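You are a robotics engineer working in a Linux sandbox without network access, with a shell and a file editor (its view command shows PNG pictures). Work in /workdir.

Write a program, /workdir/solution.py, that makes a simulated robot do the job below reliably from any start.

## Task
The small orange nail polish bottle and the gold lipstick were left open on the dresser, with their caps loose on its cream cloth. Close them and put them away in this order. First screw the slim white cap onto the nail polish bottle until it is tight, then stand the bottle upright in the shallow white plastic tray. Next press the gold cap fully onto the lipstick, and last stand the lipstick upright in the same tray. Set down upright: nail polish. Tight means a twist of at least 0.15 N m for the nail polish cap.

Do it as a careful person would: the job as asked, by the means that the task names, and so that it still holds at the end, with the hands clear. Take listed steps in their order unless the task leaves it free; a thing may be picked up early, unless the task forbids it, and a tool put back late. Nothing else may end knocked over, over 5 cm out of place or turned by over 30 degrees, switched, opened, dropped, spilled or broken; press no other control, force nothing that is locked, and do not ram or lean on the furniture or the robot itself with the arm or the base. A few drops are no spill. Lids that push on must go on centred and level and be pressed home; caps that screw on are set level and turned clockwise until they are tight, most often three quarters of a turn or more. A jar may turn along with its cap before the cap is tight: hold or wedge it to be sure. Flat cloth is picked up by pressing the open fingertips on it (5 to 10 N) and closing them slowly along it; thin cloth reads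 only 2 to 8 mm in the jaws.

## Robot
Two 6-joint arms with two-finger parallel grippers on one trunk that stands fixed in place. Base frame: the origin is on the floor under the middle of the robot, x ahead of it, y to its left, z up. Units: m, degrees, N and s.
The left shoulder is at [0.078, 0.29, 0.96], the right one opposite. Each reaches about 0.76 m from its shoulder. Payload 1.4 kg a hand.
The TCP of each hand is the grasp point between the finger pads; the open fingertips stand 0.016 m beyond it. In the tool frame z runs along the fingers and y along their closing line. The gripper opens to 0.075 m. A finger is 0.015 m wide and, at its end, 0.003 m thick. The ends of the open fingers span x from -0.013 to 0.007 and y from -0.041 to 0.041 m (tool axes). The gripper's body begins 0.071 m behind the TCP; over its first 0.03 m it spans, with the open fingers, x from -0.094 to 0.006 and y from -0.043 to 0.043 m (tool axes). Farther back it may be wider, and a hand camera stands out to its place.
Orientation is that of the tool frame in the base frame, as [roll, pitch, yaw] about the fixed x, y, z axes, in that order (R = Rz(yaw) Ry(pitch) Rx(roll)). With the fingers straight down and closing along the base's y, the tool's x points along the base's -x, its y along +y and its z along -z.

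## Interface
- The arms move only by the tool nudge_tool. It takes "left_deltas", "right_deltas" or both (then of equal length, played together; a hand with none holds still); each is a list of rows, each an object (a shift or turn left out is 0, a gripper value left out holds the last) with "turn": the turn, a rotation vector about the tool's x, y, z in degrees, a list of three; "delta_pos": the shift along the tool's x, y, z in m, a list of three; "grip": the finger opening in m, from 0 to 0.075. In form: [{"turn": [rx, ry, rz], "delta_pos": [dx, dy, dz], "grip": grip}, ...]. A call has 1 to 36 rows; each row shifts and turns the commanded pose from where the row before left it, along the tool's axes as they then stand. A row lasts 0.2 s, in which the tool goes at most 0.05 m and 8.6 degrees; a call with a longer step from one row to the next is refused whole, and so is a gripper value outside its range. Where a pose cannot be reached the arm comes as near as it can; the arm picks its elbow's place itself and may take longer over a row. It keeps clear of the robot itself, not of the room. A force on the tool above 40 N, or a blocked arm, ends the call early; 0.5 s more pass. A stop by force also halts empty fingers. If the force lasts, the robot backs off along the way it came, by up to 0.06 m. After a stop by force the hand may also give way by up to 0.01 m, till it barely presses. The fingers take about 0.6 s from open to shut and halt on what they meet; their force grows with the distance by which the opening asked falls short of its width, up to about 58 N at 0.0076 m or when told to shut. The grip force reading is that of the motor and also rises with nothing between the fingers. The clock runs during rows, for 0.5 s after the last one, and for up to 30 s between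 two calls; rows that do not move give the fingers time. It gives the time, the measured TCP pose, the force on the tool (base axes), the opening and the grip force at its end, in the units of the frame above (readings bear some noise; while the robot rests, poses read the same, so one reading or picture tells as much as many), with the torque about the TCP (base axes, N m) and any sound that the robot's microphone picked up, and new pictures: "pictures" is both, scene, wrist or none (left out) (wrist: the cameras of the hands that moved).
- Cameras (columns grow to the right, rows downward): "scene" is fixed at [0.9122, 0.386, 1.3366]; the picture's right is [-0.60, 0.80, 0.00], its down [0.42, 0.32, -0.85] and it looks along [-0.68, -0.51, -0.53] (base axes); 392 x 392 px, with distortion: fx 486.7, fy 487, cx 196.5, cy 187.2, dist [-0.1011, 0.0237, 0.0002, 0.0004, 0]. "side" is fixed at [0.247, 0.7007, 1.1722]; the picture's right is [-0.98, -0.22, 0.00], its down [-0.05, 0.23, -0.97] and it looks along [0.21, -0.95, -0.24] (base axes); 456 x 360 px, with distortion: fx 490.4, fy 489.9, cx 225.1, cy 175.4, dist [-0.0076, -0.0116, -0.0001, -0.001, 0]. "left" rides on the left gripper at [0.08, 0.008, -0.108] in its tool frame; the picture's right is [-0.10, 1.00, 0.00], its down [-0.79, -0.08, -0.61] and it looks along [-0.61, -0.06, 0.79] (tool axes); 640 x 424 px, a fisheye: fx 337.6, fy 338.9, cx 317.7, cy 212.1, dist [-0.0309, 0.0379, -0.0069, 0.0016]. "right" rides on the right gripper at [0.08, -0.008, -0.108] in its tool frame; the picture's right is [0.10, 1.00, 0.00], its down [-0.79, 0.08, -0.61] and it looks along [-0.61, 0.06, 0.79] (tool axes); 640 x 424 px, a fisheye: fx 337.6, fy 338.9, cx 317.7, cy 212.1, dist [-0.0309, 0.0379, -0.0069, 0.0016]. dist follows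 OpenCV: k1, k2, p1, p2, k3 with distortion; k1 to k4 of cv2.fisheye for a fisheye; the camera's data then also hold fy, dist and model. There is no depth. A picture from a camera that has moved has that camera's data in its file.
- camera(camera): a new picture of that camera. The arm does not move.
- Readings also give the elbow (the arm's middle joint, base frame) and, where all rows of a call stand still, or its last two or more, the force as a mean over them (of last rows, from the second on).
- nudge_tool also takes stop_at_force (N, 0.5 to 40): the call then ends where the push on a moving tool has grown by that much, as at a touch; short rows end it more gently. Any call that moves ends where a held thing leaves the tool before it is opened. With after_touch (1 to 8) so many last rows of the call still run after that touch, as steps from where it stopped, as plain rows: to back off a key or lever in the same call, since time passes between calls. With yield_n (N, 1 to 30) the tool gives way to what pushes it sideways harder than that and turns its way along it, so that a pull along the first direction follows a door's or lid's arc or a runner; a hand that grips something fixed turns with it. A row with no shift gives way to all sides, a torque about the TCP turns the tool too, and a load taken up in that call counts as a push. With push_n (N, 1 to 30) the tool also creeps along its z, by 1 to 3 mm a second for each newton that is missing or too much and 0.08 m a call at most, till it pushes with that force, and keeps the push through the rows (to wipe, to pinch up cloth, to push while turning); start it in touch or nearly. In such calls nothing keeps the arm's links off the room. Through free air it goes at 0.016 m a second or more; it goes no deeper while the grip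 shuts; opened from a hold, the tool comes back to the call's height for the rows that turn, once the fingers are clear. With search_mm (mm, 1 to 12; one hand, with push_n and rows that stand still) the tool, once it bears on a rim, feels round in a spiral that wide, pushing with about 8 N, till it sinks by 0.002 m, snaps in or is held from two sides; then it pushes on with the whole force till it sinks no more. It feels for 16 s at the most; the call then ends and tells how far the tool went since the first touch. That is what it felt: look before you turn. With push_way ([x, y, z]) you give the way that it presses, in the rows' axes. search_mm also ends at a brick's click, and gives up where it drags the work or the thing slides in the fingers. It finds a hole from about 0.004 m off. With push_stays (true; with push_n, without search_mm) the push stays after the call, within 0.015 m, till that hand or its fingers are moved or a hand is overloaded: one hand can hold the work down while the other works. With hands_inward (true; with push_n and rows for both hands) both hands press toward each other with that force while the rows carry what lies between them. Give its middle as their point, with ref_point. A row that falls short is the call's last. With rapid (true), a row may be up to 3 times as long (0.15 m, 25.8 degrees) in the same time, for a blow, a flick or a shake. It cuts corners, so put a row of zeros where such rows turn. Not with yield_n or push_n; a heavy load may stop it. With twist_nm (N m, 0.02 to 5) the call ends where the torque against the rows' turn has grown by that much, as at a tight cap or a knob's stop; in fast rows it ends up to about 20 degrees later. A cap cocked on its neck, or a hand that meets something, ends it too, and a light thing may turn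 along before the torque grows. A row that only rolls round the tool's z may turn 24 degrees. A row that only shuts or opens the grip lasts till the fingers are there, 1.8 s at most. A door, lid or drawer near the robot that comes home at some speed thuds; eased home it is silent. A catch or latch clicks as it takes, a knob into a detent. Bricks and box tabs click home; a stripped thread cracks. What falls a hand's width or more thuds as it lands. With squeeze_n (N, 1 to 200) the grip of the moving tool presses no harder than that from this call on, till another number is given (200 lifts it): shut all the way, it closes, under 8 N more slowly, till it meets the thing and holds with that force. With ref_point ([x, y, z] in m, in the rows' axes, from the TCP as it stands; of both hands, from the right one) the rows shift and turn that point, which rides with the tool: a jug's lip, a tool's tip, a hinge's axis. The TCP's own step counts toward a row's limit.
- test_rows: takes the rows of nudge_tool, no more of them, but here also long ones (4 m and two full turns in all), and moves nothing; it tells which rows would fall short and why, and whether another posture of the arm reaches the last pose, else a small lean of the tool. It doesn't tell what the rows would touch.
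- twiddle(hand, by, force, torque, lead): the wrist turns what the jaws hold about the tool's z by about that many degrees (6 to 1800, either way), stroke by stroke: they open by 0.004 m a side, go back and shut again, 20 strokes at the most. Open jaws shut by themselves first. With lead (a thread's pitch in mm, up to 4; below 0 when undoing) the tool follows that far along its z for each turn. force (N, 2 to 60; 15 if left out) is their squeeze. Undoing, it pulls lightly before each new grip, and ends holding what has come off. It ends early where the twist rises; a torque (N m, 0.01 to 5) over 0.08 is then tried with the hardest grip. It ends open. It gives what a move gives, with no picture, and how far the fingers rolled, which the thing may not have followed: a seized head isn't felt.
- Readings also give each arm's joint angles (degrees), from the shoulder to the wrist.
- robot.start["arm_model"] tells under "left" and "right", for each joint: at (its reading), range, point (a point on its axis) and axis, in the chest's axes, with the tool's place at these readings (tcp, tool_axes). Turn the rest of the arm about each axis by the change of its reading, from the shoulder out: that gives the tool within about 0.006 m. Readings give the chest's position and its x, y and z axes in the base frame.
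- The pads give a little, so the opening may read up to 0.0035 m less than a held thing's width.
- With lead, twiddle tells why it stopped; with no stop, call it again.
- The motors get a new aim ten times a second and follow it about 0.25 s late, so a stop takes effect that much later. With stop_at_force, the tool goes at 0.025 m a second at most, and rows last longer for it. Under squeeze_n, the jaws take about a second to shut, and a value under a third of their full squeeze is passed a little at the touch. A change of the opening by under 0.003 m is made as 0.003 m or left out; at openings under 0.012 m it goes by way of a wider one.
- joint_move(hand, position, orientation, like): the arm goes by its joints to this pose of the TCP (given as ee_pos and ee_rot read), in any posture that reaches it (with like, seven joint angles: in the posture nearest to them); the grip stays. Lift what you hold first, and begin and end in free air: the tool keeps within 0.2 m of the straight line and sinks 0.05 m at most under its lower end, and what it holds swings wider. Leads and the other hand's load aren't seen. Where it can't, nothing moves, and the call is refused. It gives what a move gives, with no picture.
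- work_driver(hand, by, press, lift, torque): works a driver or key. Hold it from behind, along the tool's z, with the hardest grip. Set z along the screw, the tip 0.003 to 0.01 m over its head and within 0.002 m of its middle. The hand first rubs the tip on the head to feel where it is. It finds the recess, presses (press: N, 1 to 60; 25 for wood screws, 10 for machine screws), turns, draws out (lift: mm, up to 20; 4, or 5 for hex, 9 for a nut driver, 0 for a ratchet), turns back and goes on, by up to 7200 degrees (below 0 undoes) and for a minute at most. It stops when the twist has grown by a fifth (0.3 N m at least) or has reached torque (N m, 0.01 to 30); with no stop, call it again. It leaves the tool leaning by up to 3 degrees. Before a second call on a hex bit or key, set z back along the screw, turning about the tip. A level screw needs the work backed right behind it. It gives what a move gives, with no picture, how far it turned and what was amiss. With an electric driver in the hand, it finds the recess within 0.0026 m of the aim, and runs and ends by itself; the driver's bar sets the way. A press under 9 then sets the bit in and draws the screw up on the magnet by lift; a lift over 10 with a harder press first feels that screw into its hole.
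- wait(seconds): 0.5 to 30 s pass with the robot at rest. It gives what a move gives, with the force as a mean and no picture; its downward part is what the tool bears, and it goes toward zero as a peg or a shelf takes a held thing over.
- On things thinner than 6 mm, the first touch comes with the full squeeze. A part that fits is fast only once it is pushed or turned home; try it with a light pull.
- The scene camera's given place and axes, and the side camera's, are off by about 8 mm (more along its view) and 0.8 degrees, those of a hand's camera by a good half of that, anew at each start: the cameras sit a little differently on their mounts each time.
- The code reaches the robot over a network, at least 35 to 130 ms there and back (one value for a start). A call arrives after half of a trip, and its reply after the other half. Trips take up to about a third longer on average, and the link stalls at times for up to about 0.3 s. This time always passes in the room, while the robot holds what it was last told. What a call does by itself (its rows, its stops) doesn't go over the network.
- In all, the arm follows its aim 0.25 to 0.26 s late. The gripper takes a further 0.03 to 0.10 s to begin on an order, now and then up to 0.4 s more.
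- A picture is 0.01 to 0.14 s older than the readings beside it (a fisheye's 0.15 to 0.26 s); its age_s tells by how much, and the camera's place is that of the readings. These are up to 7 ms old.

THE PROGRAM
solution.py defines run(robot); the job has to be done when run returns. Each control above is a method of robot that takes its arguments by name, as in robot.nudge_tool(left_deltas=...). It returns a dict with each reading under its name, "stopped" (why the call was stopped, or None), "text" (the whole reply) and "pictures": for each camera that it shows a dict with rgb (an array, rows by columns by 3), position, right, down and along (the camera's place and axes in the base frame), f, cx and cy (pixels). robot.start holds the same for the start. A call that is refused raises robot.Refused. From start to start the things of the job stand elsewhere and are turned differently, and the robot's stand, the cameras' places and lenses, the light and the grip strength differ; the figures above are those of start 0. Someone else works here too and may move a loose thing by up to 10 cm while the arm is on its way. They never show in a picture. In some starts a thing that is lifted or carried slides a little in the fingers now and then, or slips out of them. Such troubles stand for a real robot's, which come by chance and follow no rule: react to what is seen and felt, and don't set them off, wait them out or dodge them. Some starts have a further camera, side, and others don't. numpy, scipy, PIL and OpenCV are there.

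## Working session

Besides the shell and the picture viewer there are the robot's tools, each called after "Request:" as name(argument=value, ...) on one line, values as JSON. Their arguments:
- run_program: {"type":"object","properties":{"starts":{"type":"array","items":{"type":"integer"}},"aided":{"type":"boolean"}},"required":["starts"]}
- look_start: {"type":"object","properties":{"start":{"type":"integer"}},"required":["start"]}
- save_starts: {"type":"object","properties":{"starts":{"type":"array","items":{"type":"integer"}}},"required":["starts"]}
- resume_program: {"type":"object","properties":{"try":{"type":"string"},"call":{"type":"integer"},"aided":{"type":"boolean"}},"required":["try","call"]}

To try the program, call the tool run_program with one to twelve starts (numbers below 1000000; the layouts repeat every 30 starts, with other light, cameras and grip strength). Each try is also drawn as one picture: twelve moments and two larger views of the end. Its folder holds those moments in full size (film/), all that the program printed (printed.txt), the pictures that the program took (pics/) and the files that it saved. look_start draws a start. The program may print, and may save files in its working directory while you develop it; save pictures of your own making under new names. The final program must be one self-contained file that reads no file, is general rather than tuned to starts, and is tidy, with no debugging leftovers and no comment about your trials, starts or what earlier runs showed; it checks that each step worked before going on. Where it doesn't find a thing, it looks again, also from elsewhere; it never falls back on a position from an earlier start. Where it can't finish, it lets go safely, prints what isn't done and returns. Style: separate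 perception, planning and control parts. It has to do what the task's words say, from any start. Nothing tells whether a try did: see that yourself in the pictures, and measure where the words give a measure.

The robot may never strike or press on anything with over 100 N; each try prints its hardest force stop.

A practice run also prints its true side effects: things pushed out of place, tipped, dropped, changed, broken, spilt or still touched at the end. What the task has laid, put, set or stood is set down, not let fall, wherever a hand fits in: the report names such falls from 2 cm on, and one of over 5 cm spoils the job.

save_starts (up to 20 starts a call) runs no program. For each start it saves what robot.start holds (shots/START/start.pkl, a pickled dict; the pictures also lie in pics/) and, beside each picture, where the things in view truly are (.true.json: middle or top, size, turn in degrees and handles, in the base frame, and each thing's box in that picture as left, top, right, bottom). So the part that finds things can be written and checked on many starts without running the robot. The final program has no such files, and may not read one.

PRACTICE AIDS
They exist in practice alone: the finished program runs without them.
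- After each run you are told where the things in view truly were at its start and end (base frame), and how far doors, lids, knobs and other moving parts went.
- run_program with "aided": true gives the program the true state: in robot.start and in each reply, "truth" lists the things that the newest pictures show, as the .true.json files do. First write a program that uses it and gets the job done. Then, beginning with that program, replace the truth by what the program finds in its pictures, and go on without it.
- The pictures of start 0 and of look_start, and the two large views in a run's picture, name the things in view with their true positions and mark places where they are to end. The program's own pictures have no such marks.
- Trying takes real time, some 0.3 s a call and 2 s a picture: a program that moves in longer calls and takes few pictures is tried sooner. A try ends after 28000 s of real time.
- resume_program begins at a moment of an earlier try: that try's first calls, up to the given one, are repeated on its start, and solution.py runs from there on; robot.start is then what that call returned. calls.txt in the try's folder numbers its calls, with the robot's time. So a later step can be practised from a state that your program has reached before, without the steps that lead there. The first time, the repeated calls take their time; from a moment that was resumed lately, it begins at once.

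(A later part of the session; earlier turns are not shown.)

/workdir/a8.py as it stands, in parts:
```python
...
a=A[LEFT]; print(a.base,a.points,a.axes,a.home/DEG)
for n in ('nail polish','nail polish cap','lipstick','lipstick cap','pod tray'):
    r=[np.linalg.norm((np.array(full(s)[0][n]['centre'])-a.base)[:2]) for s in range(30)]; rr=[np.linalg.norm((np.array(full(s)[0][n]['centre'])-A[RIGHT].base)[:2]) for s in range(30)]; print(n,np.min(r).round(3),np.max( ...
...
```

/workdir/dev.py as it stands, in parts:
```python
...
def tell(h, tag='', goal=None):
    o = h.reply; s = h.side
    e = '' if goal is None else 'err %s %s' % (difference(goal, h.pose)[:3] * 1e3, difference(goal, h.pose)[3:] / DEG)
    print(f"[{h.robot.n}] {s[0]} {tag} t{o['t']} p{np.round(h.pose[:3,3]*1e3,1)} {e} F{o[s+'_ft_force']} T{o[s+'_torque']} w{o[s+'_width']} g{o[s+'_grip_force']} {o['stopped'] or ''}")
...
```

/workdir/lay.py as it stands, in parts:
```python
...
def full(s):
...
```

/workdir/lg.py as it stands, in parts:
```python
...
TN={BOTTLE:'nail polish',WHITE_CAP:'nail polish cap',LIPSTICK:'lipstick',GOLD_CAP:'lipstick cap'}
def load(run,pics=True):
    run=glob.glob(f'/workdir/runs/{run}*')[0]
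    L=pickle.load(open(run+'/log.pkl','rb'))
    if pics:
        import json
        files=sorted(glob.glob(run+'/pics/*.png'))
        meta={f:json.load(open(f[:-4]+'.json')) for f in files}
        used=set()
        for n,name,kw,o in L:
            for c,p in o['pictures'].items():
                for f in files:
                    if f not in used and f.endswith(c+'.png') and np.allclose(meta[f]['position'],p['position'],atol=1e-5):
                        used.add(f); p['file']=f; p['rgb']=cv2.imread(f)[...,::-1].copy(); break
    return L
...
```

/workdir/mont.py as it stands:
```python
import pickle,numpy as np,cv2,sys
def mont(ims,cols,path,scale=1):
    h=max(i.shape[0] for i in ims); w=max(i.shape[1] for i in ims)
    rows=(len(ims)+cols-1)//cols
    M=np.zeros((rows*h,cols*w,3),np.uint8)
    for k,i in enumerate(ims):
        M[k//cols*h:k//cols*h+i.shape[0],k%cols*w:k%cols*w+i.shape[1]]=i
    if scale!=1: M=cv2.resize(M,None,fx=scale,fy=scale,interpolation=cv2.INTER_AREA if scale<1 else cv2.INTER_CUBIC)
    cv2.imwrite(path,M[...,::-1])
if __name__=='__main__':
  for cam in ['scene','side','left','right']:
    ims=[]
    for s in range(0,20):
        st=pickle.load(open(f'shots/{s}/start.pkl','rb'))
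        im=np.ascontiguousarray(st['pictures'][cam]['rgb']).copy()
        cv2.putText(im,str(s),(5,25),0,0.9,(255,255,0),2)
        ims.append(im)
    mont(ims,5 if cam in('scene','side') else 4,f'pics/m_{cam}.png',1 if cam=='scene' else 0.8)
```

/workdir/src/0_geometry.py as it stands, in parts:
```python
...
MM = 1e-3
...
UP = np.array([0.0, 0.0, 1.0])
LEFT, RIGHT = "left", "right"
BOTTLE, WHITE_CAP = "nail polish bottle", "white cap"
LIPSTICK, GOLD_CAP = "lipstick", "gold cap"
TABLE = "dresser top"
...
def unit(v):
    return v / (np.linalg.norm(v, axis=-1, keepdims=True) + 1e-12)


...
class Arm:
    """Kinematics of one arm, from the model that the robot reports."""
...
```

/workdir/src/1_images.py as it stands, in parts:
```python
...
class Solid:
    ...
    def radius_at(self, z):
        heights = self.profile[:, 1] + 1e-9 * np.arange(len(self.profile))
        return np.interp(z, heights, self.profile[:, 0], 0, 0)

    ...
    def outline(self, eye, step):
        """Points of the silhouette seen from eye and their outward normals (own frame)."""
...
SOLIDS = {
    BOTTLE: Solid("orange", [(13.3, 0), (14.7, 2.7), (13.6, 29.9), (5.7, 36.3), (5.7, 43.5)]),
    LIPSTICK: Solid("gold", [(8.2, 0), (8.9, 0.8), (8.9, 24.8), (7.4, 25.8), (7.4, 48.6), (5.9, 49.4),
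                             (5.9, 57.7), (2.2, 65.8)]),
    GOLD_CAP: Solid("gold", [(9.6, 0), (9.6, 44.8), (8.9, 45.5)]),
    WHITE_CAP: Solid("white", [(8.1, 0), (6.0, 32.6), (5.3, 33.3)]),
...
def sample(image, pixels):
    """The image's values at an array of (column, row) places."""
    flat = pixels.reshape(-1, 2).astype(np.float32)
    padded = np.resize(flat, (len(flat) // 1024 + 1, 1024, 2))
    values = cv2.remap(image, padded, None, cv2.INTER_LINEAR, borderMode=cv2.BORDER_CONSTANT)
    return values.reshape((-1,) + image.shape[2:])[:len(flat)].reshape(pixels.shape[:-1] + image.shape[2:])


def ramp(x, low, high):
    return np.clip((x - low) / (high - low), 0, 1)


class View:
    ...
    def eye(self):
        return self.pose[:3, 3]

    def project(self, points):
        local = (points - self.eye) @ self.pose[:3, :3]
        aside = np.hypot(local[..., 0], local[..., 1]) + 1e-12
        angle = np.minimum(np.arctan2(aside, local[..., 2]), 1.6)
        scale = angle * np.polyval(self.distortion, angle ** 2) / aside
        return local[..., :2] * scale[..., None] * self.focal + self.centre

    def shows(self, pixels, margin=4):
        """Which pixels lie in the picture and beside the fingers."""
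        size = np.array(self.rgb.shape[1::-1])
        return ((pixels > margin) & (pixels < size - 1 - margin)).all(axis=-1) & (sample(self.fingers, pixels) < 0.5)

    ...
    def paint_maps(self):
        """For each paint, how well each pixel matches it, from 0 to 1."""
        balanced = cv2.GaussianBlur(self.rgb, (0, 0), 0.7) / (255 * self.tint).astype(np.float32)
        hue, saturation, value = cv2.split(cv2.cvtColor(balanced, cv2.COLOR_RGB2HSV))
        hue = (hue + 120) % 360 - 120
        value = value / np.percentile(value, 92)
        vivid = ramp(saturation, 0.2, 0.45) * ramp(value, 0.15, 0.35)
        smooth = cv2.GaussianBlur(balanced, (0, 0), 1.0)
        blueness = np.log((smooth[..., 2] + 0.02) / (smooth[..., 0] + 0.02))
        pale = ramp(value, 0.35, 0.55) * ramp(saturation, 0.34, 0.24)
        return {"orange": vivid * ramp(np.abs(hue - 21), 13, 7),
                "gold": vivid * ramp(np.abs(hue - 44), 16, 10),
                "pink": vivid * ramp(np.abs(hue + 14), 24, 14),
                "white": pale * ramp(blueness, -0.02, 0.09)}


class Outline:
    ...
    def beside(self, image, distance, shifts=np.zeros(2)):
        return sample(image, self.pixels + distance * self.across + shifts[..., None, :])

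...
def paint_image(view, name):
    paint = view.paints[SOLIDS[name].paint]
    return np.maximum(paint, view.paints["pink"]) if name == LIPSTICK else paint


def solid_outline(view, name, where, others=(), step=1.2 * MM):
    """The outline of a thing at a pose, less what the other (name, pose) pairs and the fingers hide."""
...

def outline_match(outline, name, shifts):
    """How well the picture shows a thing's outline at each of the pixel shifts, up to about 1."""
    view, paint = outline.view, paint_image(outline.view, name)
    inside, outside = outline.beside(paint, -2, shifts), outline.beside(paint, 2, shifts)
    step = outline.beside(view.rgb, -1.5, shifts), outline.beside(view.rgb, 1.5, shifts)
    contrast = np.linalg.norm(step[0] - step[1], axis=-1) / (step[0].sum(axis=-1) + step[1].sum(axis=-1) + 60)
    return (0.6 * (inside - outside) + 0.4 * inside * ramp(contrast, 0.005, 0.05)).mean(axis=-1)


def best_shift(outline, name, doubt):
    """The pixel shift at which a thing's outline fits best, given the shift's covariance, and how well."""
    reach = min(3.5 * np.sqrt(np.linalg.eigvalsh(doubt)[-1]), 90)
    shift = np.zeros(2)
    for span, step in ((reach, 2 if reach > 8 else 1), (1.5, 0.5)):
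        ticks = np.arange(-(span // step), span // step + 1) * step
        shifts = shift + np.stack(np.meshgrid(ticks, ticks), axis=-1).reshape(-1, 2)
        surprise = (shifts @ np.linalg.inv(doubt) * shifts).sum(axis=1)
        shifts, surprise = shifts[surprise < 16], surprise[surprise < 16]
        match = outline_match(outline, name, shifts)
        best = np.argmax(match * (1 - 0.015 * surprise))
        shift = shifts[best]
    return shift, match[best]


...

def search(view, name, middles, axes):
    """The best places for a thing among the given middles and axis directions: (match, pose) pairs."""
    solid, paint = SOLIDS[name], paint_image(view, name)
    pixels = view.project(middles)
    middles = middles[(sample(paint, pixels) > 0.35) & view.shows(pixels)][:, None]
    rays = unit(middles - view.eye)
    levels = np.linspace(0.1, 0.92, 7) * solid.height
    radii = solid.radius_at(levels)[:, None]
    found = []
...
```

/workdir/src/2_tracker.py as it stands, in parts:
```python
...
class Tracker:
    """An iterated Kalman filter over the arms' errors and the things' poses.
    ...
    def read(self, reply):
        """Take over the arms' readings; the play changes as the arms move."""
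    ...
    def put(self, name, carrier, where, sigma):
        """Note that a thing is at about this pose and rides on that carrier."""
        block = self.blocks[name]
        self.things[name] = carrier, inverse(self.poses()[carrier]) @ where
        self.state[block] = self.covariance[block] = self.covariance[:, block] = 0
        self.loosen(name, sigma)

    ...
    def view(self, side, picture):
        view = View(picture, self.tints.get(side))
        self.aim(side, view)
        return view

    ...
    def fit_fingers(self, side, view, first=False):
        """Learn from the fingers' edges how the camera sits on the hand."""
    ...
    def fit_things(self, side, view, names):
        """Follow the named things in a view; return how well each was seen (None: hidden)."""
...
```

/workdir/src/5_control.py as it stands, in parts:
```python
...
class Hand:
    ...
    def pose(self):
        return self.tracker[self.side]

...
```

```bash
cd /workdir && mkdir -p data && python3 -c "
from lg import *
from mont import mont
D={}; ims=[]
for s in (2,6,12,16,21,23,25,37,44,58):
    L=load(f'020_start{s}/'[:-1]+'/../020_start%d/.'%s) if 0 else None
" ; sed -i "s|run=glob.glob(f'/workdir/runs/{run}\*')\[0\]|run=sorted(glob.glob(f'/workdir/runs/{run}*'),key=len)[0]|" lg.py && python3 -c "
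from lg import *
from mont import mont
ims=[]
for s in (2,6,12,16,21,23,25,37,44,58):
    L=load(f'020_start{s}'); pickle.dump(L,open(f'data/look{s}.pkl','wb'))
    if s in (2,12,21): ims+=[np.ascontiguousarray(p['rgb'][::-1,::-1]) for l in L[1:] for p in l[3]['pictures'].values()]
mont([ims[i+6*j] for i in range(6) for j in range(3)],3,'pics/a.png',0.7)
"
```

```text
(no output)
```

View /workdir/pics/a.png

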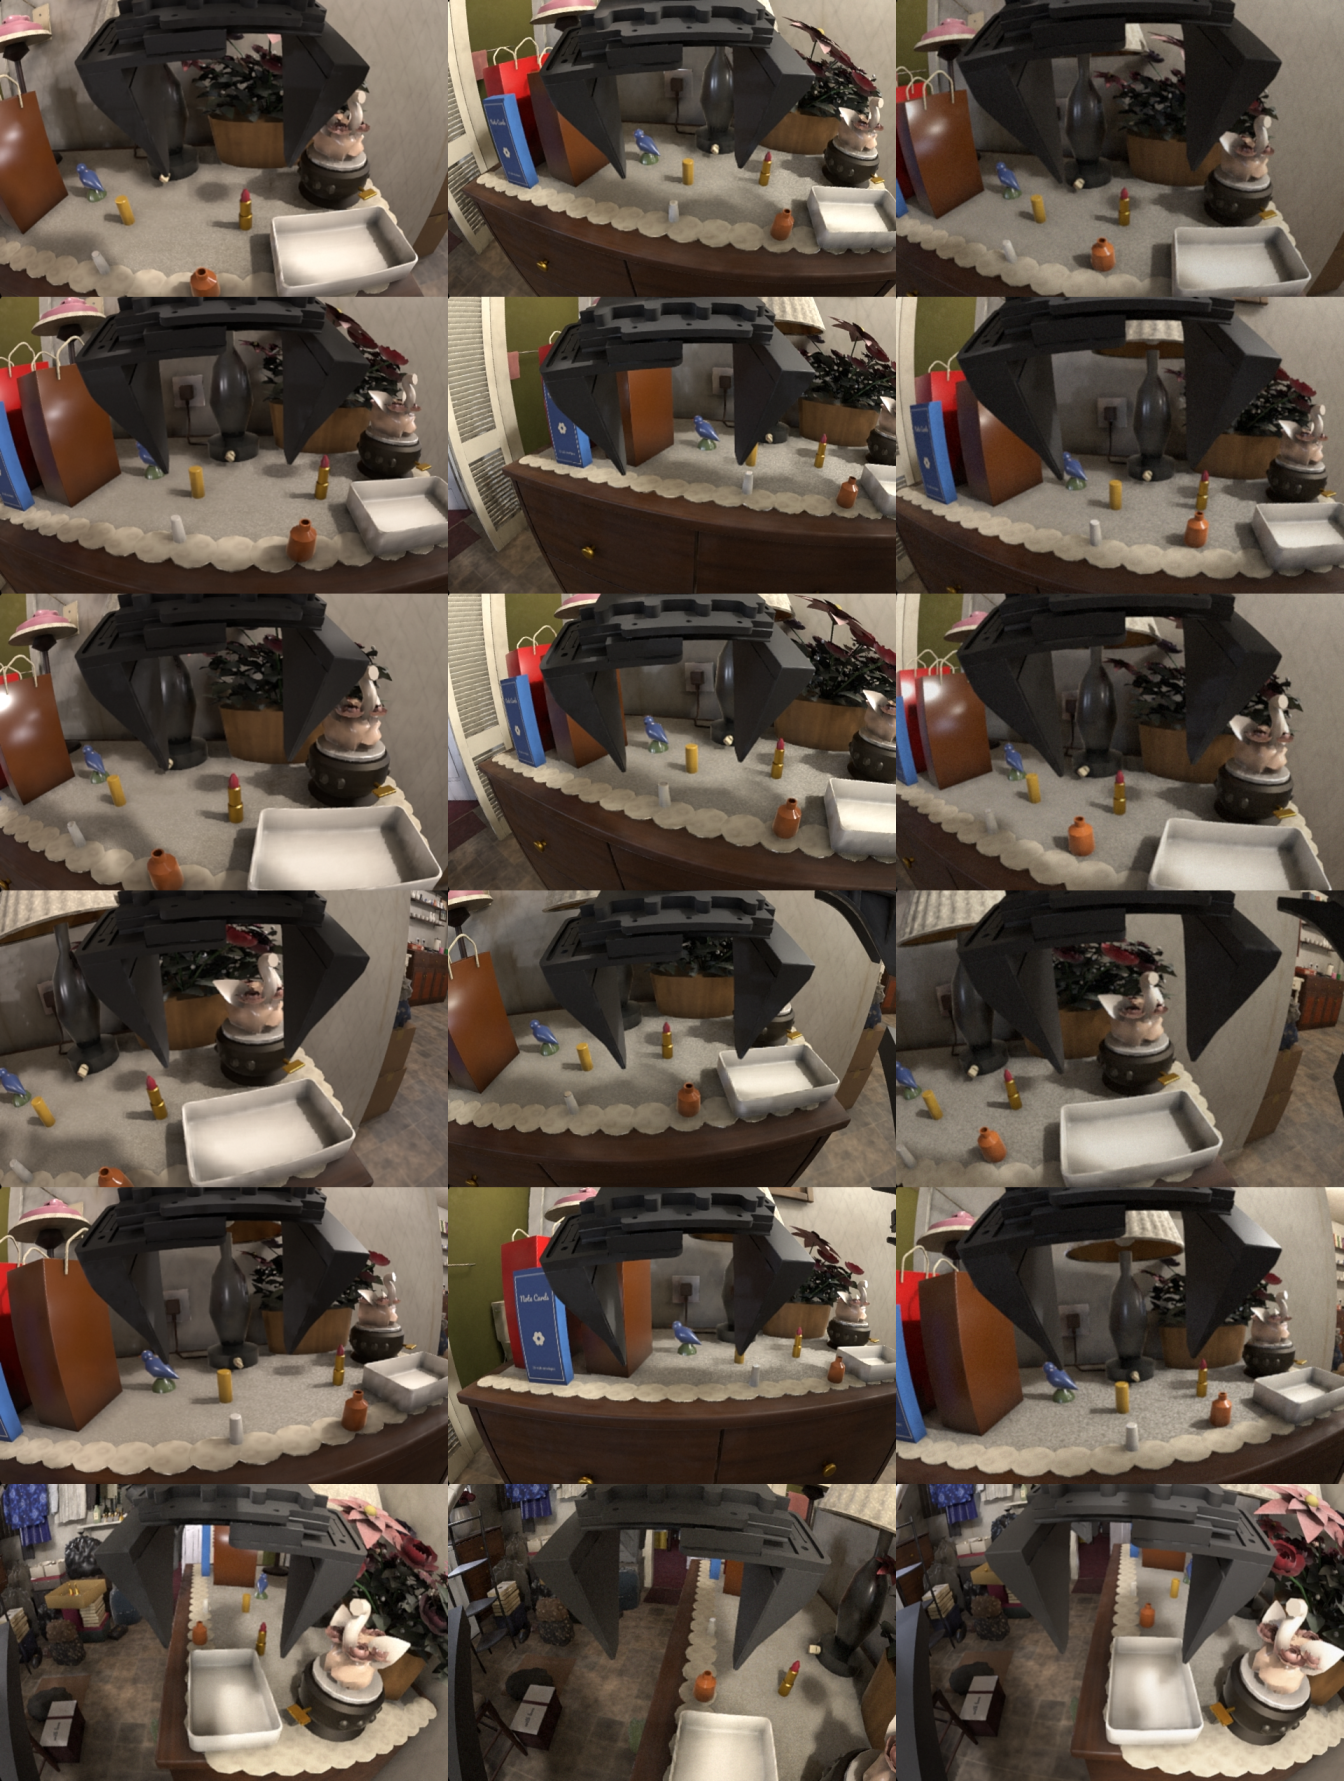

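```bash
cd /workdir && cat > a9.py <<'EOF'
from lg import *
from mont import mont
import time
ims=[]
def grid(T,name,step=3):
    x,y=np.meshgrid(np.arange(250,850,step),np.arange(-350,400,step)); return np.c_[x.ravel()*MM,y.ravel()*MM,np.full(x.size,T.table_height+SOLIDS[name].height/2)]
for s in (2,6,12,16,21,23,25,37,44,58):
    L=pickle.load(open(f'data/look{s}.pkl','rb')); st=L[0][3]
    T=Tracker(st,{h:Arm(st,h) for h in(LEFT,RIGHT)}); done=set()
    tr={t['name']:np.array(t['centre']) for l in L for t in l[3].get('truth',[]) if 'centre' in t}; out=[]
    for n,name,kw,o in L[1:]:
        if name!='camera': T.read(o); continue
        (h,p),=o['pictures'].items(); v=T.view(h,p); T.tints.setdefault(h,v.tint); T.fit_fingers(h,v,h not in done); done.add(h)
        m=T.fit_things(h,v,list(T.things))
        for nm in (BOTTLE,LIPSTICK,GOLD_CAP):
            if nm not in T.things:
                f=search(v,nm,grid(T,nm),[UP]); f=[(a,b) for a,b in f if all(np.linalg.norm((b-T[k])[:2,3])>0.02 for k in T.things)]
                out.append(nm[:3]+' '+' '.join('%.2f%s'%(a,'*'*int(np.linalg.norm(b[:2,3]-tr[TN[nm]][:2])<0.04)) for a,b in f[:3]))
                f=[(a,b) for a,b in f if np.linalg.norm(b[:2,3]-tr[TN[nm]][:2])<0.04]
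                if f and f[0][0]>0.55: T.put(nm,TABLE,f[0][1],T.STANDING); T.fit_things(h,v,[nm])
        d=np.mean([T[k][:2,3]-tr[TN[k]][:2] for k in T.things],0); w=tr[TN[WHITE_CAP]][:2]+d
        f=search(v,WHITE_CAP,grid(T,WHITE_CAP),[UP]); good=[a for a,b in f if np.linalg.norm(b[:2,3]-w)<0.015]; bad=[a for a,b in f if np.linalg.norm(b[:2,3]-w)>0.03]
        out.append('| %.2f/%.2f'%(max(good+[0]),max(bad+[0])))
        c=v.project(np.r_[w,T.table_height+0.016]); M=np.array([[2,0,-2*(c[0]-27)],[0,2,-2*(c[1]-30)]])
        a=cv2.warpAffine(p['rgb'],M,(108,120),flags=cv2.INTER_CUBIC)[::-1,::-1]; b=cv2.warpAffine((v.paints['white']*255).astype(np.uint8),M,(108,120))[::-1,::-1]
        ims.append(np.concatenate([a,np.dstack([b]*3)],1))
    print(s,' '.join(out),'table %.3f'%T.table_height,d*1e3)
mont(ims,6,'pics/a.png')
EOF
time python3 a9.py
```

```text
2 nai 0.77* 0.36 0.32 lip 0.94* 0.68* 0.67 gol 1.00* 0.65* 0.62* | 0.53/0.40 | 0.35/0.17 | 0.51/0.42 | 0.42/0.39 | 0.30/0.25 | 0.47/0.63 table 0.799 [-3.88  2.88]
6 nai 0.84* 0.41* 0.36* lip 0.90* 0.72 0.68* gol 0.99* 0.79* 0.62* | 0.00/0.35 | 0.39/0.26 | 0.00/0.52 | 0.00/0.38 | 0.40/0.27 | 0.00/0.71 table 0.790 [-3.88 -4.68]
12 nai 0.86* 0.67* 0.44* lip 0.95* 0.75* 0.73 gol 1.00* 0.64* 0.62* | 0.64/0.33 | 0.64/0.42 | 0.38/0.50 | 0.00/0.38 | 0.45/0.44 | 0.35/0.84 table 0.793 [-9.82 -3.14]
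16 nai 0.81* 0.36 0.26 lip 0.94* 0.70* 0.68 gol 1.00* 0.80* 0.64* | 0.00/0.45 | 0.00/0.23 | 0.27/0.34 | 0.00/0.41 | 0.00/0.24 | 0.41/0.54 table 0.802 [-0.13 -9.47]
21 nai 0.88* 0.45 0.40 lip 0.93* 0.71 0.67* gol 0.99* 0.89* 0.63* | 0.43/0.36 | 0.39/0.27 | 0.00/0.29 | 0.00/0.33 | 0.00/0.36 | 0.00/0.45 table 0.782 [ 10.73 -12.44]
23 nai 0.96* 0.46* 0.44 lip 0.90* 0.71 0.68* gol 1.00* 0.92* 0.62* | 0.34/0.44 | 0.44/0.31 | 0.00/0.47 | 0.00/0.37 | 0.00/0.32 | 0.00/0.55 table 0.795 [-3.5  -3.72]
25 nai 0.96* 0.53* 0.38 lip 0.95* 0.67 0.64* gol 0.99* 0.63* 0.59* | 0.49/0.31 | 0.41/0.25 | 0.61/0.32 | 0.00/0.35 | 0.43/0.19 | 0.00/0.53 table 0.797 [4.02 3.52]
37 nai 0.49* 0.35 0.34 lip 0.90* 0.65 0.62* gol 0.99* 0.62* 0.60* | 0.55/0.40 nai 0.94* 0.46* 0.35 | 0.49/0.25 | 0.40/0.36 | 0.47/0.36 | 0.18/0.22 | 0.00/0.63 table 0.802 [ 0.79 -5.18]
44 nai 0.92* 0.40* 0.35 lip 0.92* 0.73* 0.71 gol 0.99* 0.83* 0.62* | 0.65/0.34 | 0.42/0.27 | 0.55/0.33 | 0.67/0.38 | 0.00/0.19 | 0.84/0.58 table 0.808 [ 8.13 -4.53]
58 nai 0.46* 0.32 0.31 lip 0.96* 0.66* 0.62* gol 0.95* 0.59* 0.55* | 0.52/0.38 nai 0.88* 0.57* 0.45* | 0.33/0.22 | 0.41/0.35 | 0.00/0.40 | 0.34/0.31 | 0.00/0.59 table 0.798 [-1.35  2.6 ]
real	0m15.111s
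user	0m15.104s
sys	0m0.544s
```

View /workdir/pics/a.png

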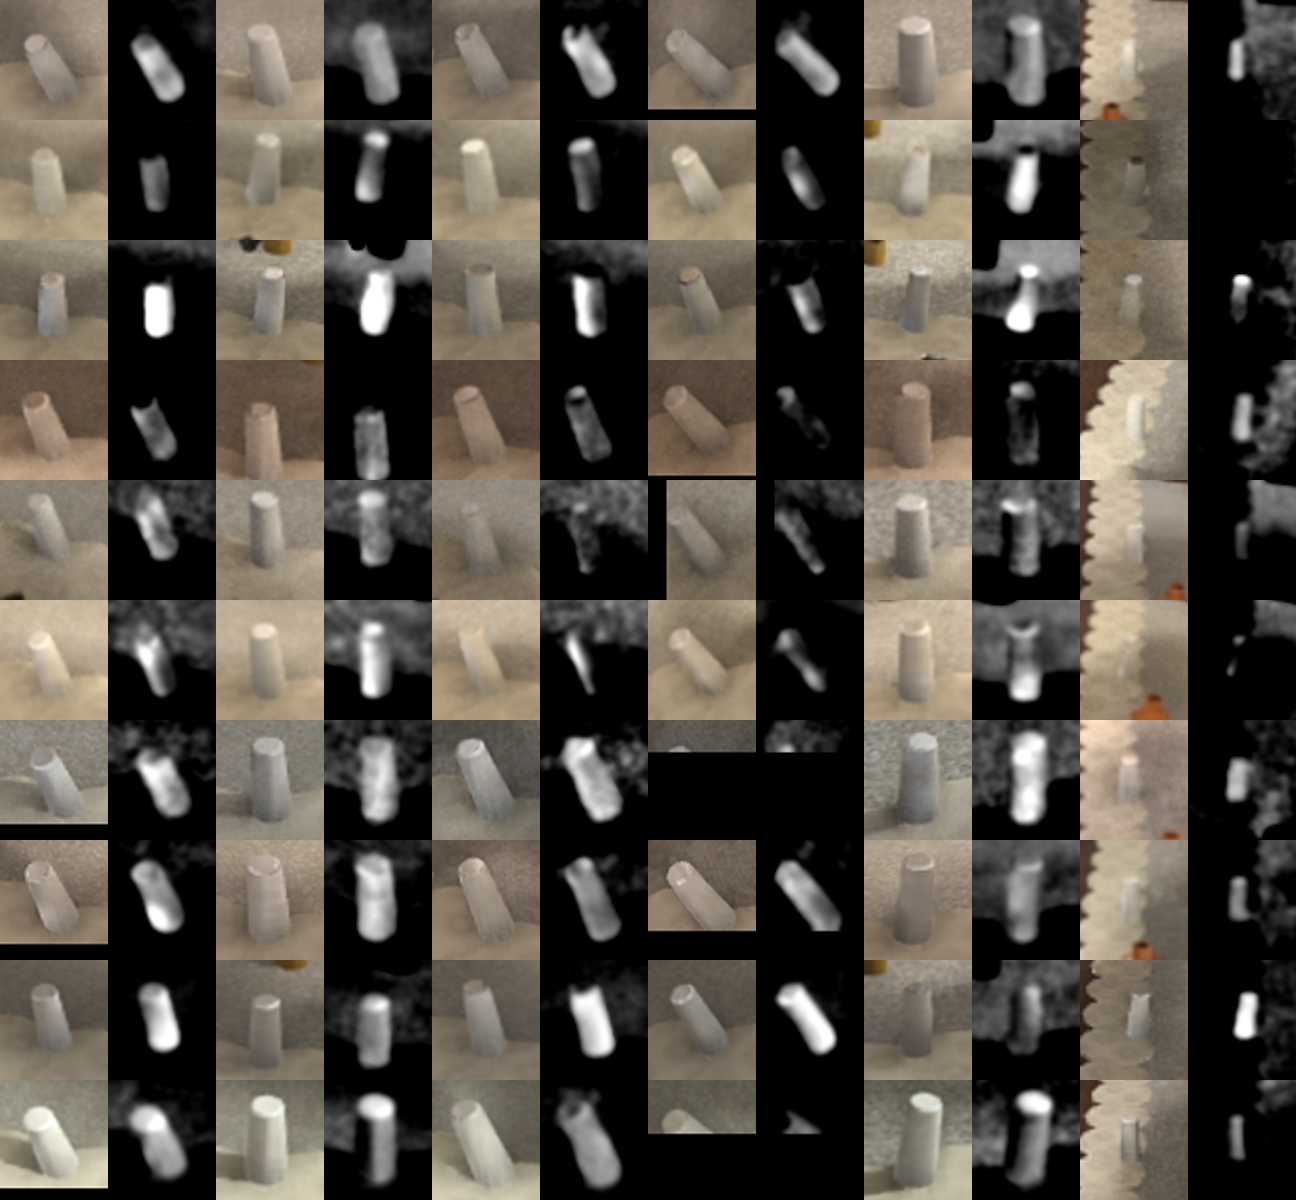

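```bash
cd /workdir && python3 - <<'EOF'
s=open('src/1_images.py').read()
s=s.replace("""        pale = ramp(value, 0.35, 0.55) * ramp(saturation, 0.34, 0.24)
""","""        pale = ramp(value, 0.28, 0.42) * ramp(saturation, 0.34, 0.24)
""")
s=s.replace("""                "white": pale * ramp(blueness, -0.02, 0.09)}""","""                "pale": pale,
                "white": pale * ramp(blueness, -0.25, 0.25)}""")
a=s.index("def outline_match"); b=s.index("def best_shift")
s=s[:a]+'''def paint_step(name, inside, outside):
    """How clearly the paint ends between two samples; white is only a shade bluer than the cloth."""
    return np.clip((inside - outside) * (14 if SOLIDS[name].paint == "white" else 1), -1, 1)


def outline_match(outline, name, shifts):
    """How well the picture shows a thing's outline, on all sides, at each of the pixel shifts; up to 1."""
    view, paint = outline.view, paint_image(outline.view, name)
    inside, outside = outline.beside(paint, -2, shifts), outline.beside(paint, 2, shifts)
    step = outline.beside(view.rgb, -1.5, shifts), outline.beside(view.rgb, 1.5, shifts)
    contrast = np.linalg.norm(step[0] - step[1], axis=-1) / (step[0].sum(axis=-1) + step[1].sum(axis=-1) + 60)
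    match = 0.6 * paint_step(name, inside, outside) + 0.4 * ramp(inside, 0.1, 0.45) * ramp(contrast, 0.005, 0.03)
    mean = match.mean(axis=-1)
    return mean - np.linalg.norm((match - mean[..., None]) @ outline.across, axis=-1) / len(outline.across)


'''+s[b:]
a=s.index("def search(")
s=s[:a]+'''def rough_match(view, name, middles, axis):
    """A quick measure of how well a picture shows a thing at each of many places; NaN where it can't tell."""
    solid, paint = SOLIDS[name], paint_image(view, name)
    pixels = view.project(middles)
    scores = np.where(view.shows(pixels, 12), 0.0, np.nan)
    likely = (scores == 0) & (sample(paint, pixels) > 0.35)
    middles = middles[likely][:, None]
    rays = unit(middles - view.eye)
    levels = np.linspace(0.1, 0.92, 7) * solid.height
    spine, radii = middles + (levels[:, None] - solid.height / 2) * axis, solid.radius_at(levels)[:, None]
    aside, ends = unit(np.cross(rays, axis)), np.array([[-1.0], [1.0]])
    away = np.cross(axis, aside) * np.sign(-rays @ axis)[..., None]
    rims = middles + ends * (solid.height / 2 * axis + solid.profile[[1, -2], :1] * away)
    left, right, tips = (
        paint_step(name, *(sample(paint, view.project(edge + gap * outward)) for gap in (-3 * MM, 3 * MM))).mean(axis=1)
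        for edge, outward in ((spine + radii * aside, aside), (spine - radii * aside, -aside),
                              (rims, ends * np.cross(aside, rays))))
    scores[likely] = 0.7 * np.minimum(left, right) + 0.3 * tips
    return scores
'''
open('src/1_images.py','w').write(s)
EOF
cat > a9.py <<'EOF'
from lg import *
from mont import mont
import time
ims=[]
X,Y=np.meshgrid(np.arange(250,850,3),np.arange(-350,400,3))
def grid(T,name): return np.c_[X.ravel()*MM,Y.ravel()*MM,np.full(X.size,T.table_height+SOLIDS[name].height/2)]
for s in (2,6,12,16,21,23,25,37,44,58):
    L=pickle.load(open(f'data/look{s}.pkl','rb')); st=L[0][3]
    T=Tracker(st,{h:Arm(st,h) for h in(LEFT,RIGHT)}); done=set()
    tr={t['name']:np.array(t['centre']) for l in L for t in l[3].get('truth',[]) if 'centre' in t}; out=[]; maps=[]
    for n,name,kw,o in L[1:]:
        if name!='camera': T.read(o); continue
        (h,p),=o['pictures'].items(); v=T.view(h,p); T.tints.setdefault(h,v.tint); T.fit_fingers(h,v,h not in done); done.add(h)
        m=T.fit_things(h,v,list(T.things))
        for nm in (BOTTLE,LIPSTICK,GOLD_CAP):
            if nm not in T.things:
                g=grid(T,nm); sc=np.nan_to_num(rough_match(v,nm,g,UP))*(np.linalg.norm(g[:,:2]-tr[TN[nm]][:2],axis=1)<0.04)
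                if sc.max()>0.5: T.put(nm,TABLE,pose(np.r_[g[sc.argmax()][:2],T.table_height]),T.STANDING); T.fit_things(h,v,[nm])
        d=np.mean([T[k][:2,3]-tr[TN[k]][:2] for k in T.things],0); w=tr[TN[WHITE_CAP]][:2]+d
        g=grid(T,WHITE_CAP); sc=np.nan_to_num(rough_match(v,WHITE_CAP,g,UP)); dist=np.linalg.norm(g[:,:2]-w,axis=1)
        pale=sample(v.paints['pale'],v.project(g*[1,1,0]+UP*T.table_height)).reshape(X.shape); sc*=ramp(cv2.blur(pale,(15,15)),0.6,0.9).ravel()
        sc*=np.linalg.norm(g[:,:2]-tr['pod tray'][:2],axis=1)>0.12
        fine=[]
        for sel in (dist<0.015,dist>0.03):
            i=np.argmax(sc*sel); o,share=solid_outline(v,WHITE_CAP,pose(np.r_[g[i][:2],T.table_height]),step=2*MM)
            fine+=[sc[i],best_shift(o,WHITE_CAP,np.eye(2))[1] if share>0.3 else 0]
        out.append('| %.2f,%.2f/%.2f,%.2f'%tuple(fine))
        maps.append(cv2.dilate(sc.reshape(X.shape),np.ones((3,3))))
    M=np.mean(maps[:3],0); out.append('ALL %.2f/%.2f'%(M.ravel()[dist<0.015].max(),M.ravel()[dist>0.03].max()))
    ims.append(np.dstack([np.clip(M*255,0,255).astype(np.uint8)]*3))
    print(s,' '.join(out))
mont(ims,5,'pics/a.png')
EOF
time python3 a9.py
```

```text
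2 | 1.00,0.91/0.79,0.74 | 0.97,0.80/0.55,0.34 | 1.00,0.90/0.80,0.78 | 0.98,0.92/0.54,0.30 | 0.87,0.74/0.60,0.48 | 1.00,0.85/0.98,0.76 ALL 0.99/0.58
6 | 1.00,0.87/0.76,0.58 | 1.00,0.96/0.78,0.59 | 1.00,0.89/0.64,0.54 | 1.00,0.90/0.70,0.45 | 1.00,0.84/0.76,0.84 | 0.93,0.75/0.75,0.78 ALL 1.00/0.60
12 | 1.00,0.85/0.69,0.41 | 1.00,0.92/0.87,0.70 | 0.98,0.76/0.79,0.78 | 1.00,0.71/0.61,0.38 | 0.87,0.80/0.70,0.50 | 1.00,0.88/0.72,0.54 ALL 0.97/0.76
16 | 0.93,0.87/0.78,0.64 | 1.00,0.94/0.77,0.56 | 1.00,0.94/0.82,0.71 | 1.00,0.93/0.68,0.59 | 0.89,0.83/0.70,0.59 | 1.00,0.81/1.00,0.67 ALL 0.98/0.52
21 | 0.91,0.78/0.83,0.73 | 0.72,0.80/0.72,0.54 | 0.54,0.56/0.74,0.73 | 0.91,0.78/0.80,0.71 | 0.60,0.55/0.73,0.43 | 0.95,0.83/0.85,0.55 ALL 0.78/0.55
23 | 0.93,0.75/0.88,0.71 | 0.94,0.80/0.83,0.70 | 0.88,0.41/0.74,0.77 | 0.96,0.85/0.55,0.49 | 0.64,0.57/0.70,0.50 | 0.94,0.75/0.96,0.60 ALL 0.88/0.59
25 | 0.64,0.87/0.81,0.75 | 0.99,0.88/0.62,0.47 | 1.00,0.87/0.87,0.73 | -0.03,0.10/0.66,0.47 | 1.00,0.86/0.66,0.41 | 0.96,0.93/0.81,0.74 ALL 0.88/0.70
37 | 0.97,0.95/0.79,0.79 | 1.00,0.92/0.68,0.38 | 1.00,0.88/0.86,0.70 | 0.44,0.73/0.77,0.67 | 0.95,0.59/0.59,0.47 | 1.00,0.78/1.00,0.73 ALL 0.99/0.69
44 | 1.00,0.87/0.72,0.55 | 0.93,0.87/0.66,0.46 | 1.00,0.90/0.70,0.50 | 1.00,0.90/0.54,0.31 | 0.63,0.47/0.72,0.58 | 1.00,0.95/0.69,0.67 ALL 0.98/0.58
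58 | 0.94,0.91/0.83,0.54 | 0.91,0.50/0.76,0.45 | 0.96,0.80/0.81,0.51 | 0.00,0.00/0.72,0.65 | 0.76,0.63/0.68,0.62 | 0.99,0.87/1.00,0.66 ALL 0.77/0.50
real	0m16.366s
user	0m17.190s
sys	0m0.640s
```

```bash
cd /workdir && python3 - <<'EOF'
s=open('a9.py').read()
s=s.replace("maps=[]\n","maps=[]; V=[]\n").replace("        maps.append","        V.append(v); maps.append")
s=s.replace("    ims.append(np.dstack([np.clip(M*255,0,255).astype(np.uint8)]*3))\n","""    F=M.ravel()*(dist>0.03)
    for k in range(3):
        i=F.argmax()
        for v in V[:2]:
            c=v.project(g[i]); A=np.array([[2,0,-2*(c[0]-27)],[0,2,-2*(c[1]-30)]])
            a=cv2.warpAffine(v.rgb.astype(np.uint8),A,(108,120),flags=cv2.INTER_CUBIC)[::-1,::-1]; b=cv2.warpAffine(np.clip((v.paints['white']-0.3)*600,0,255).astype(np.uint8),A,(108,120))[::-1,::-1]
            im=np.ascontiguousarray(np.concatenate([a,np.dstack([b]*3)],1)); cv2.putText(im,'%.2f'%F[i],(2,12),0,0.4,(255,255,0),1); ims.append(im)
        F=F*(np.linalg.norm(g-g[i],axis=1)>0.03)
""").replace("mont(ims,5","mont(ims,6").replace("print(s,' '.join(out))","print(s,out[-1])")
open('a10.py','w').write(s)
EOF
python3 a10.py >/dev/null
```

```text
(no output)
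```

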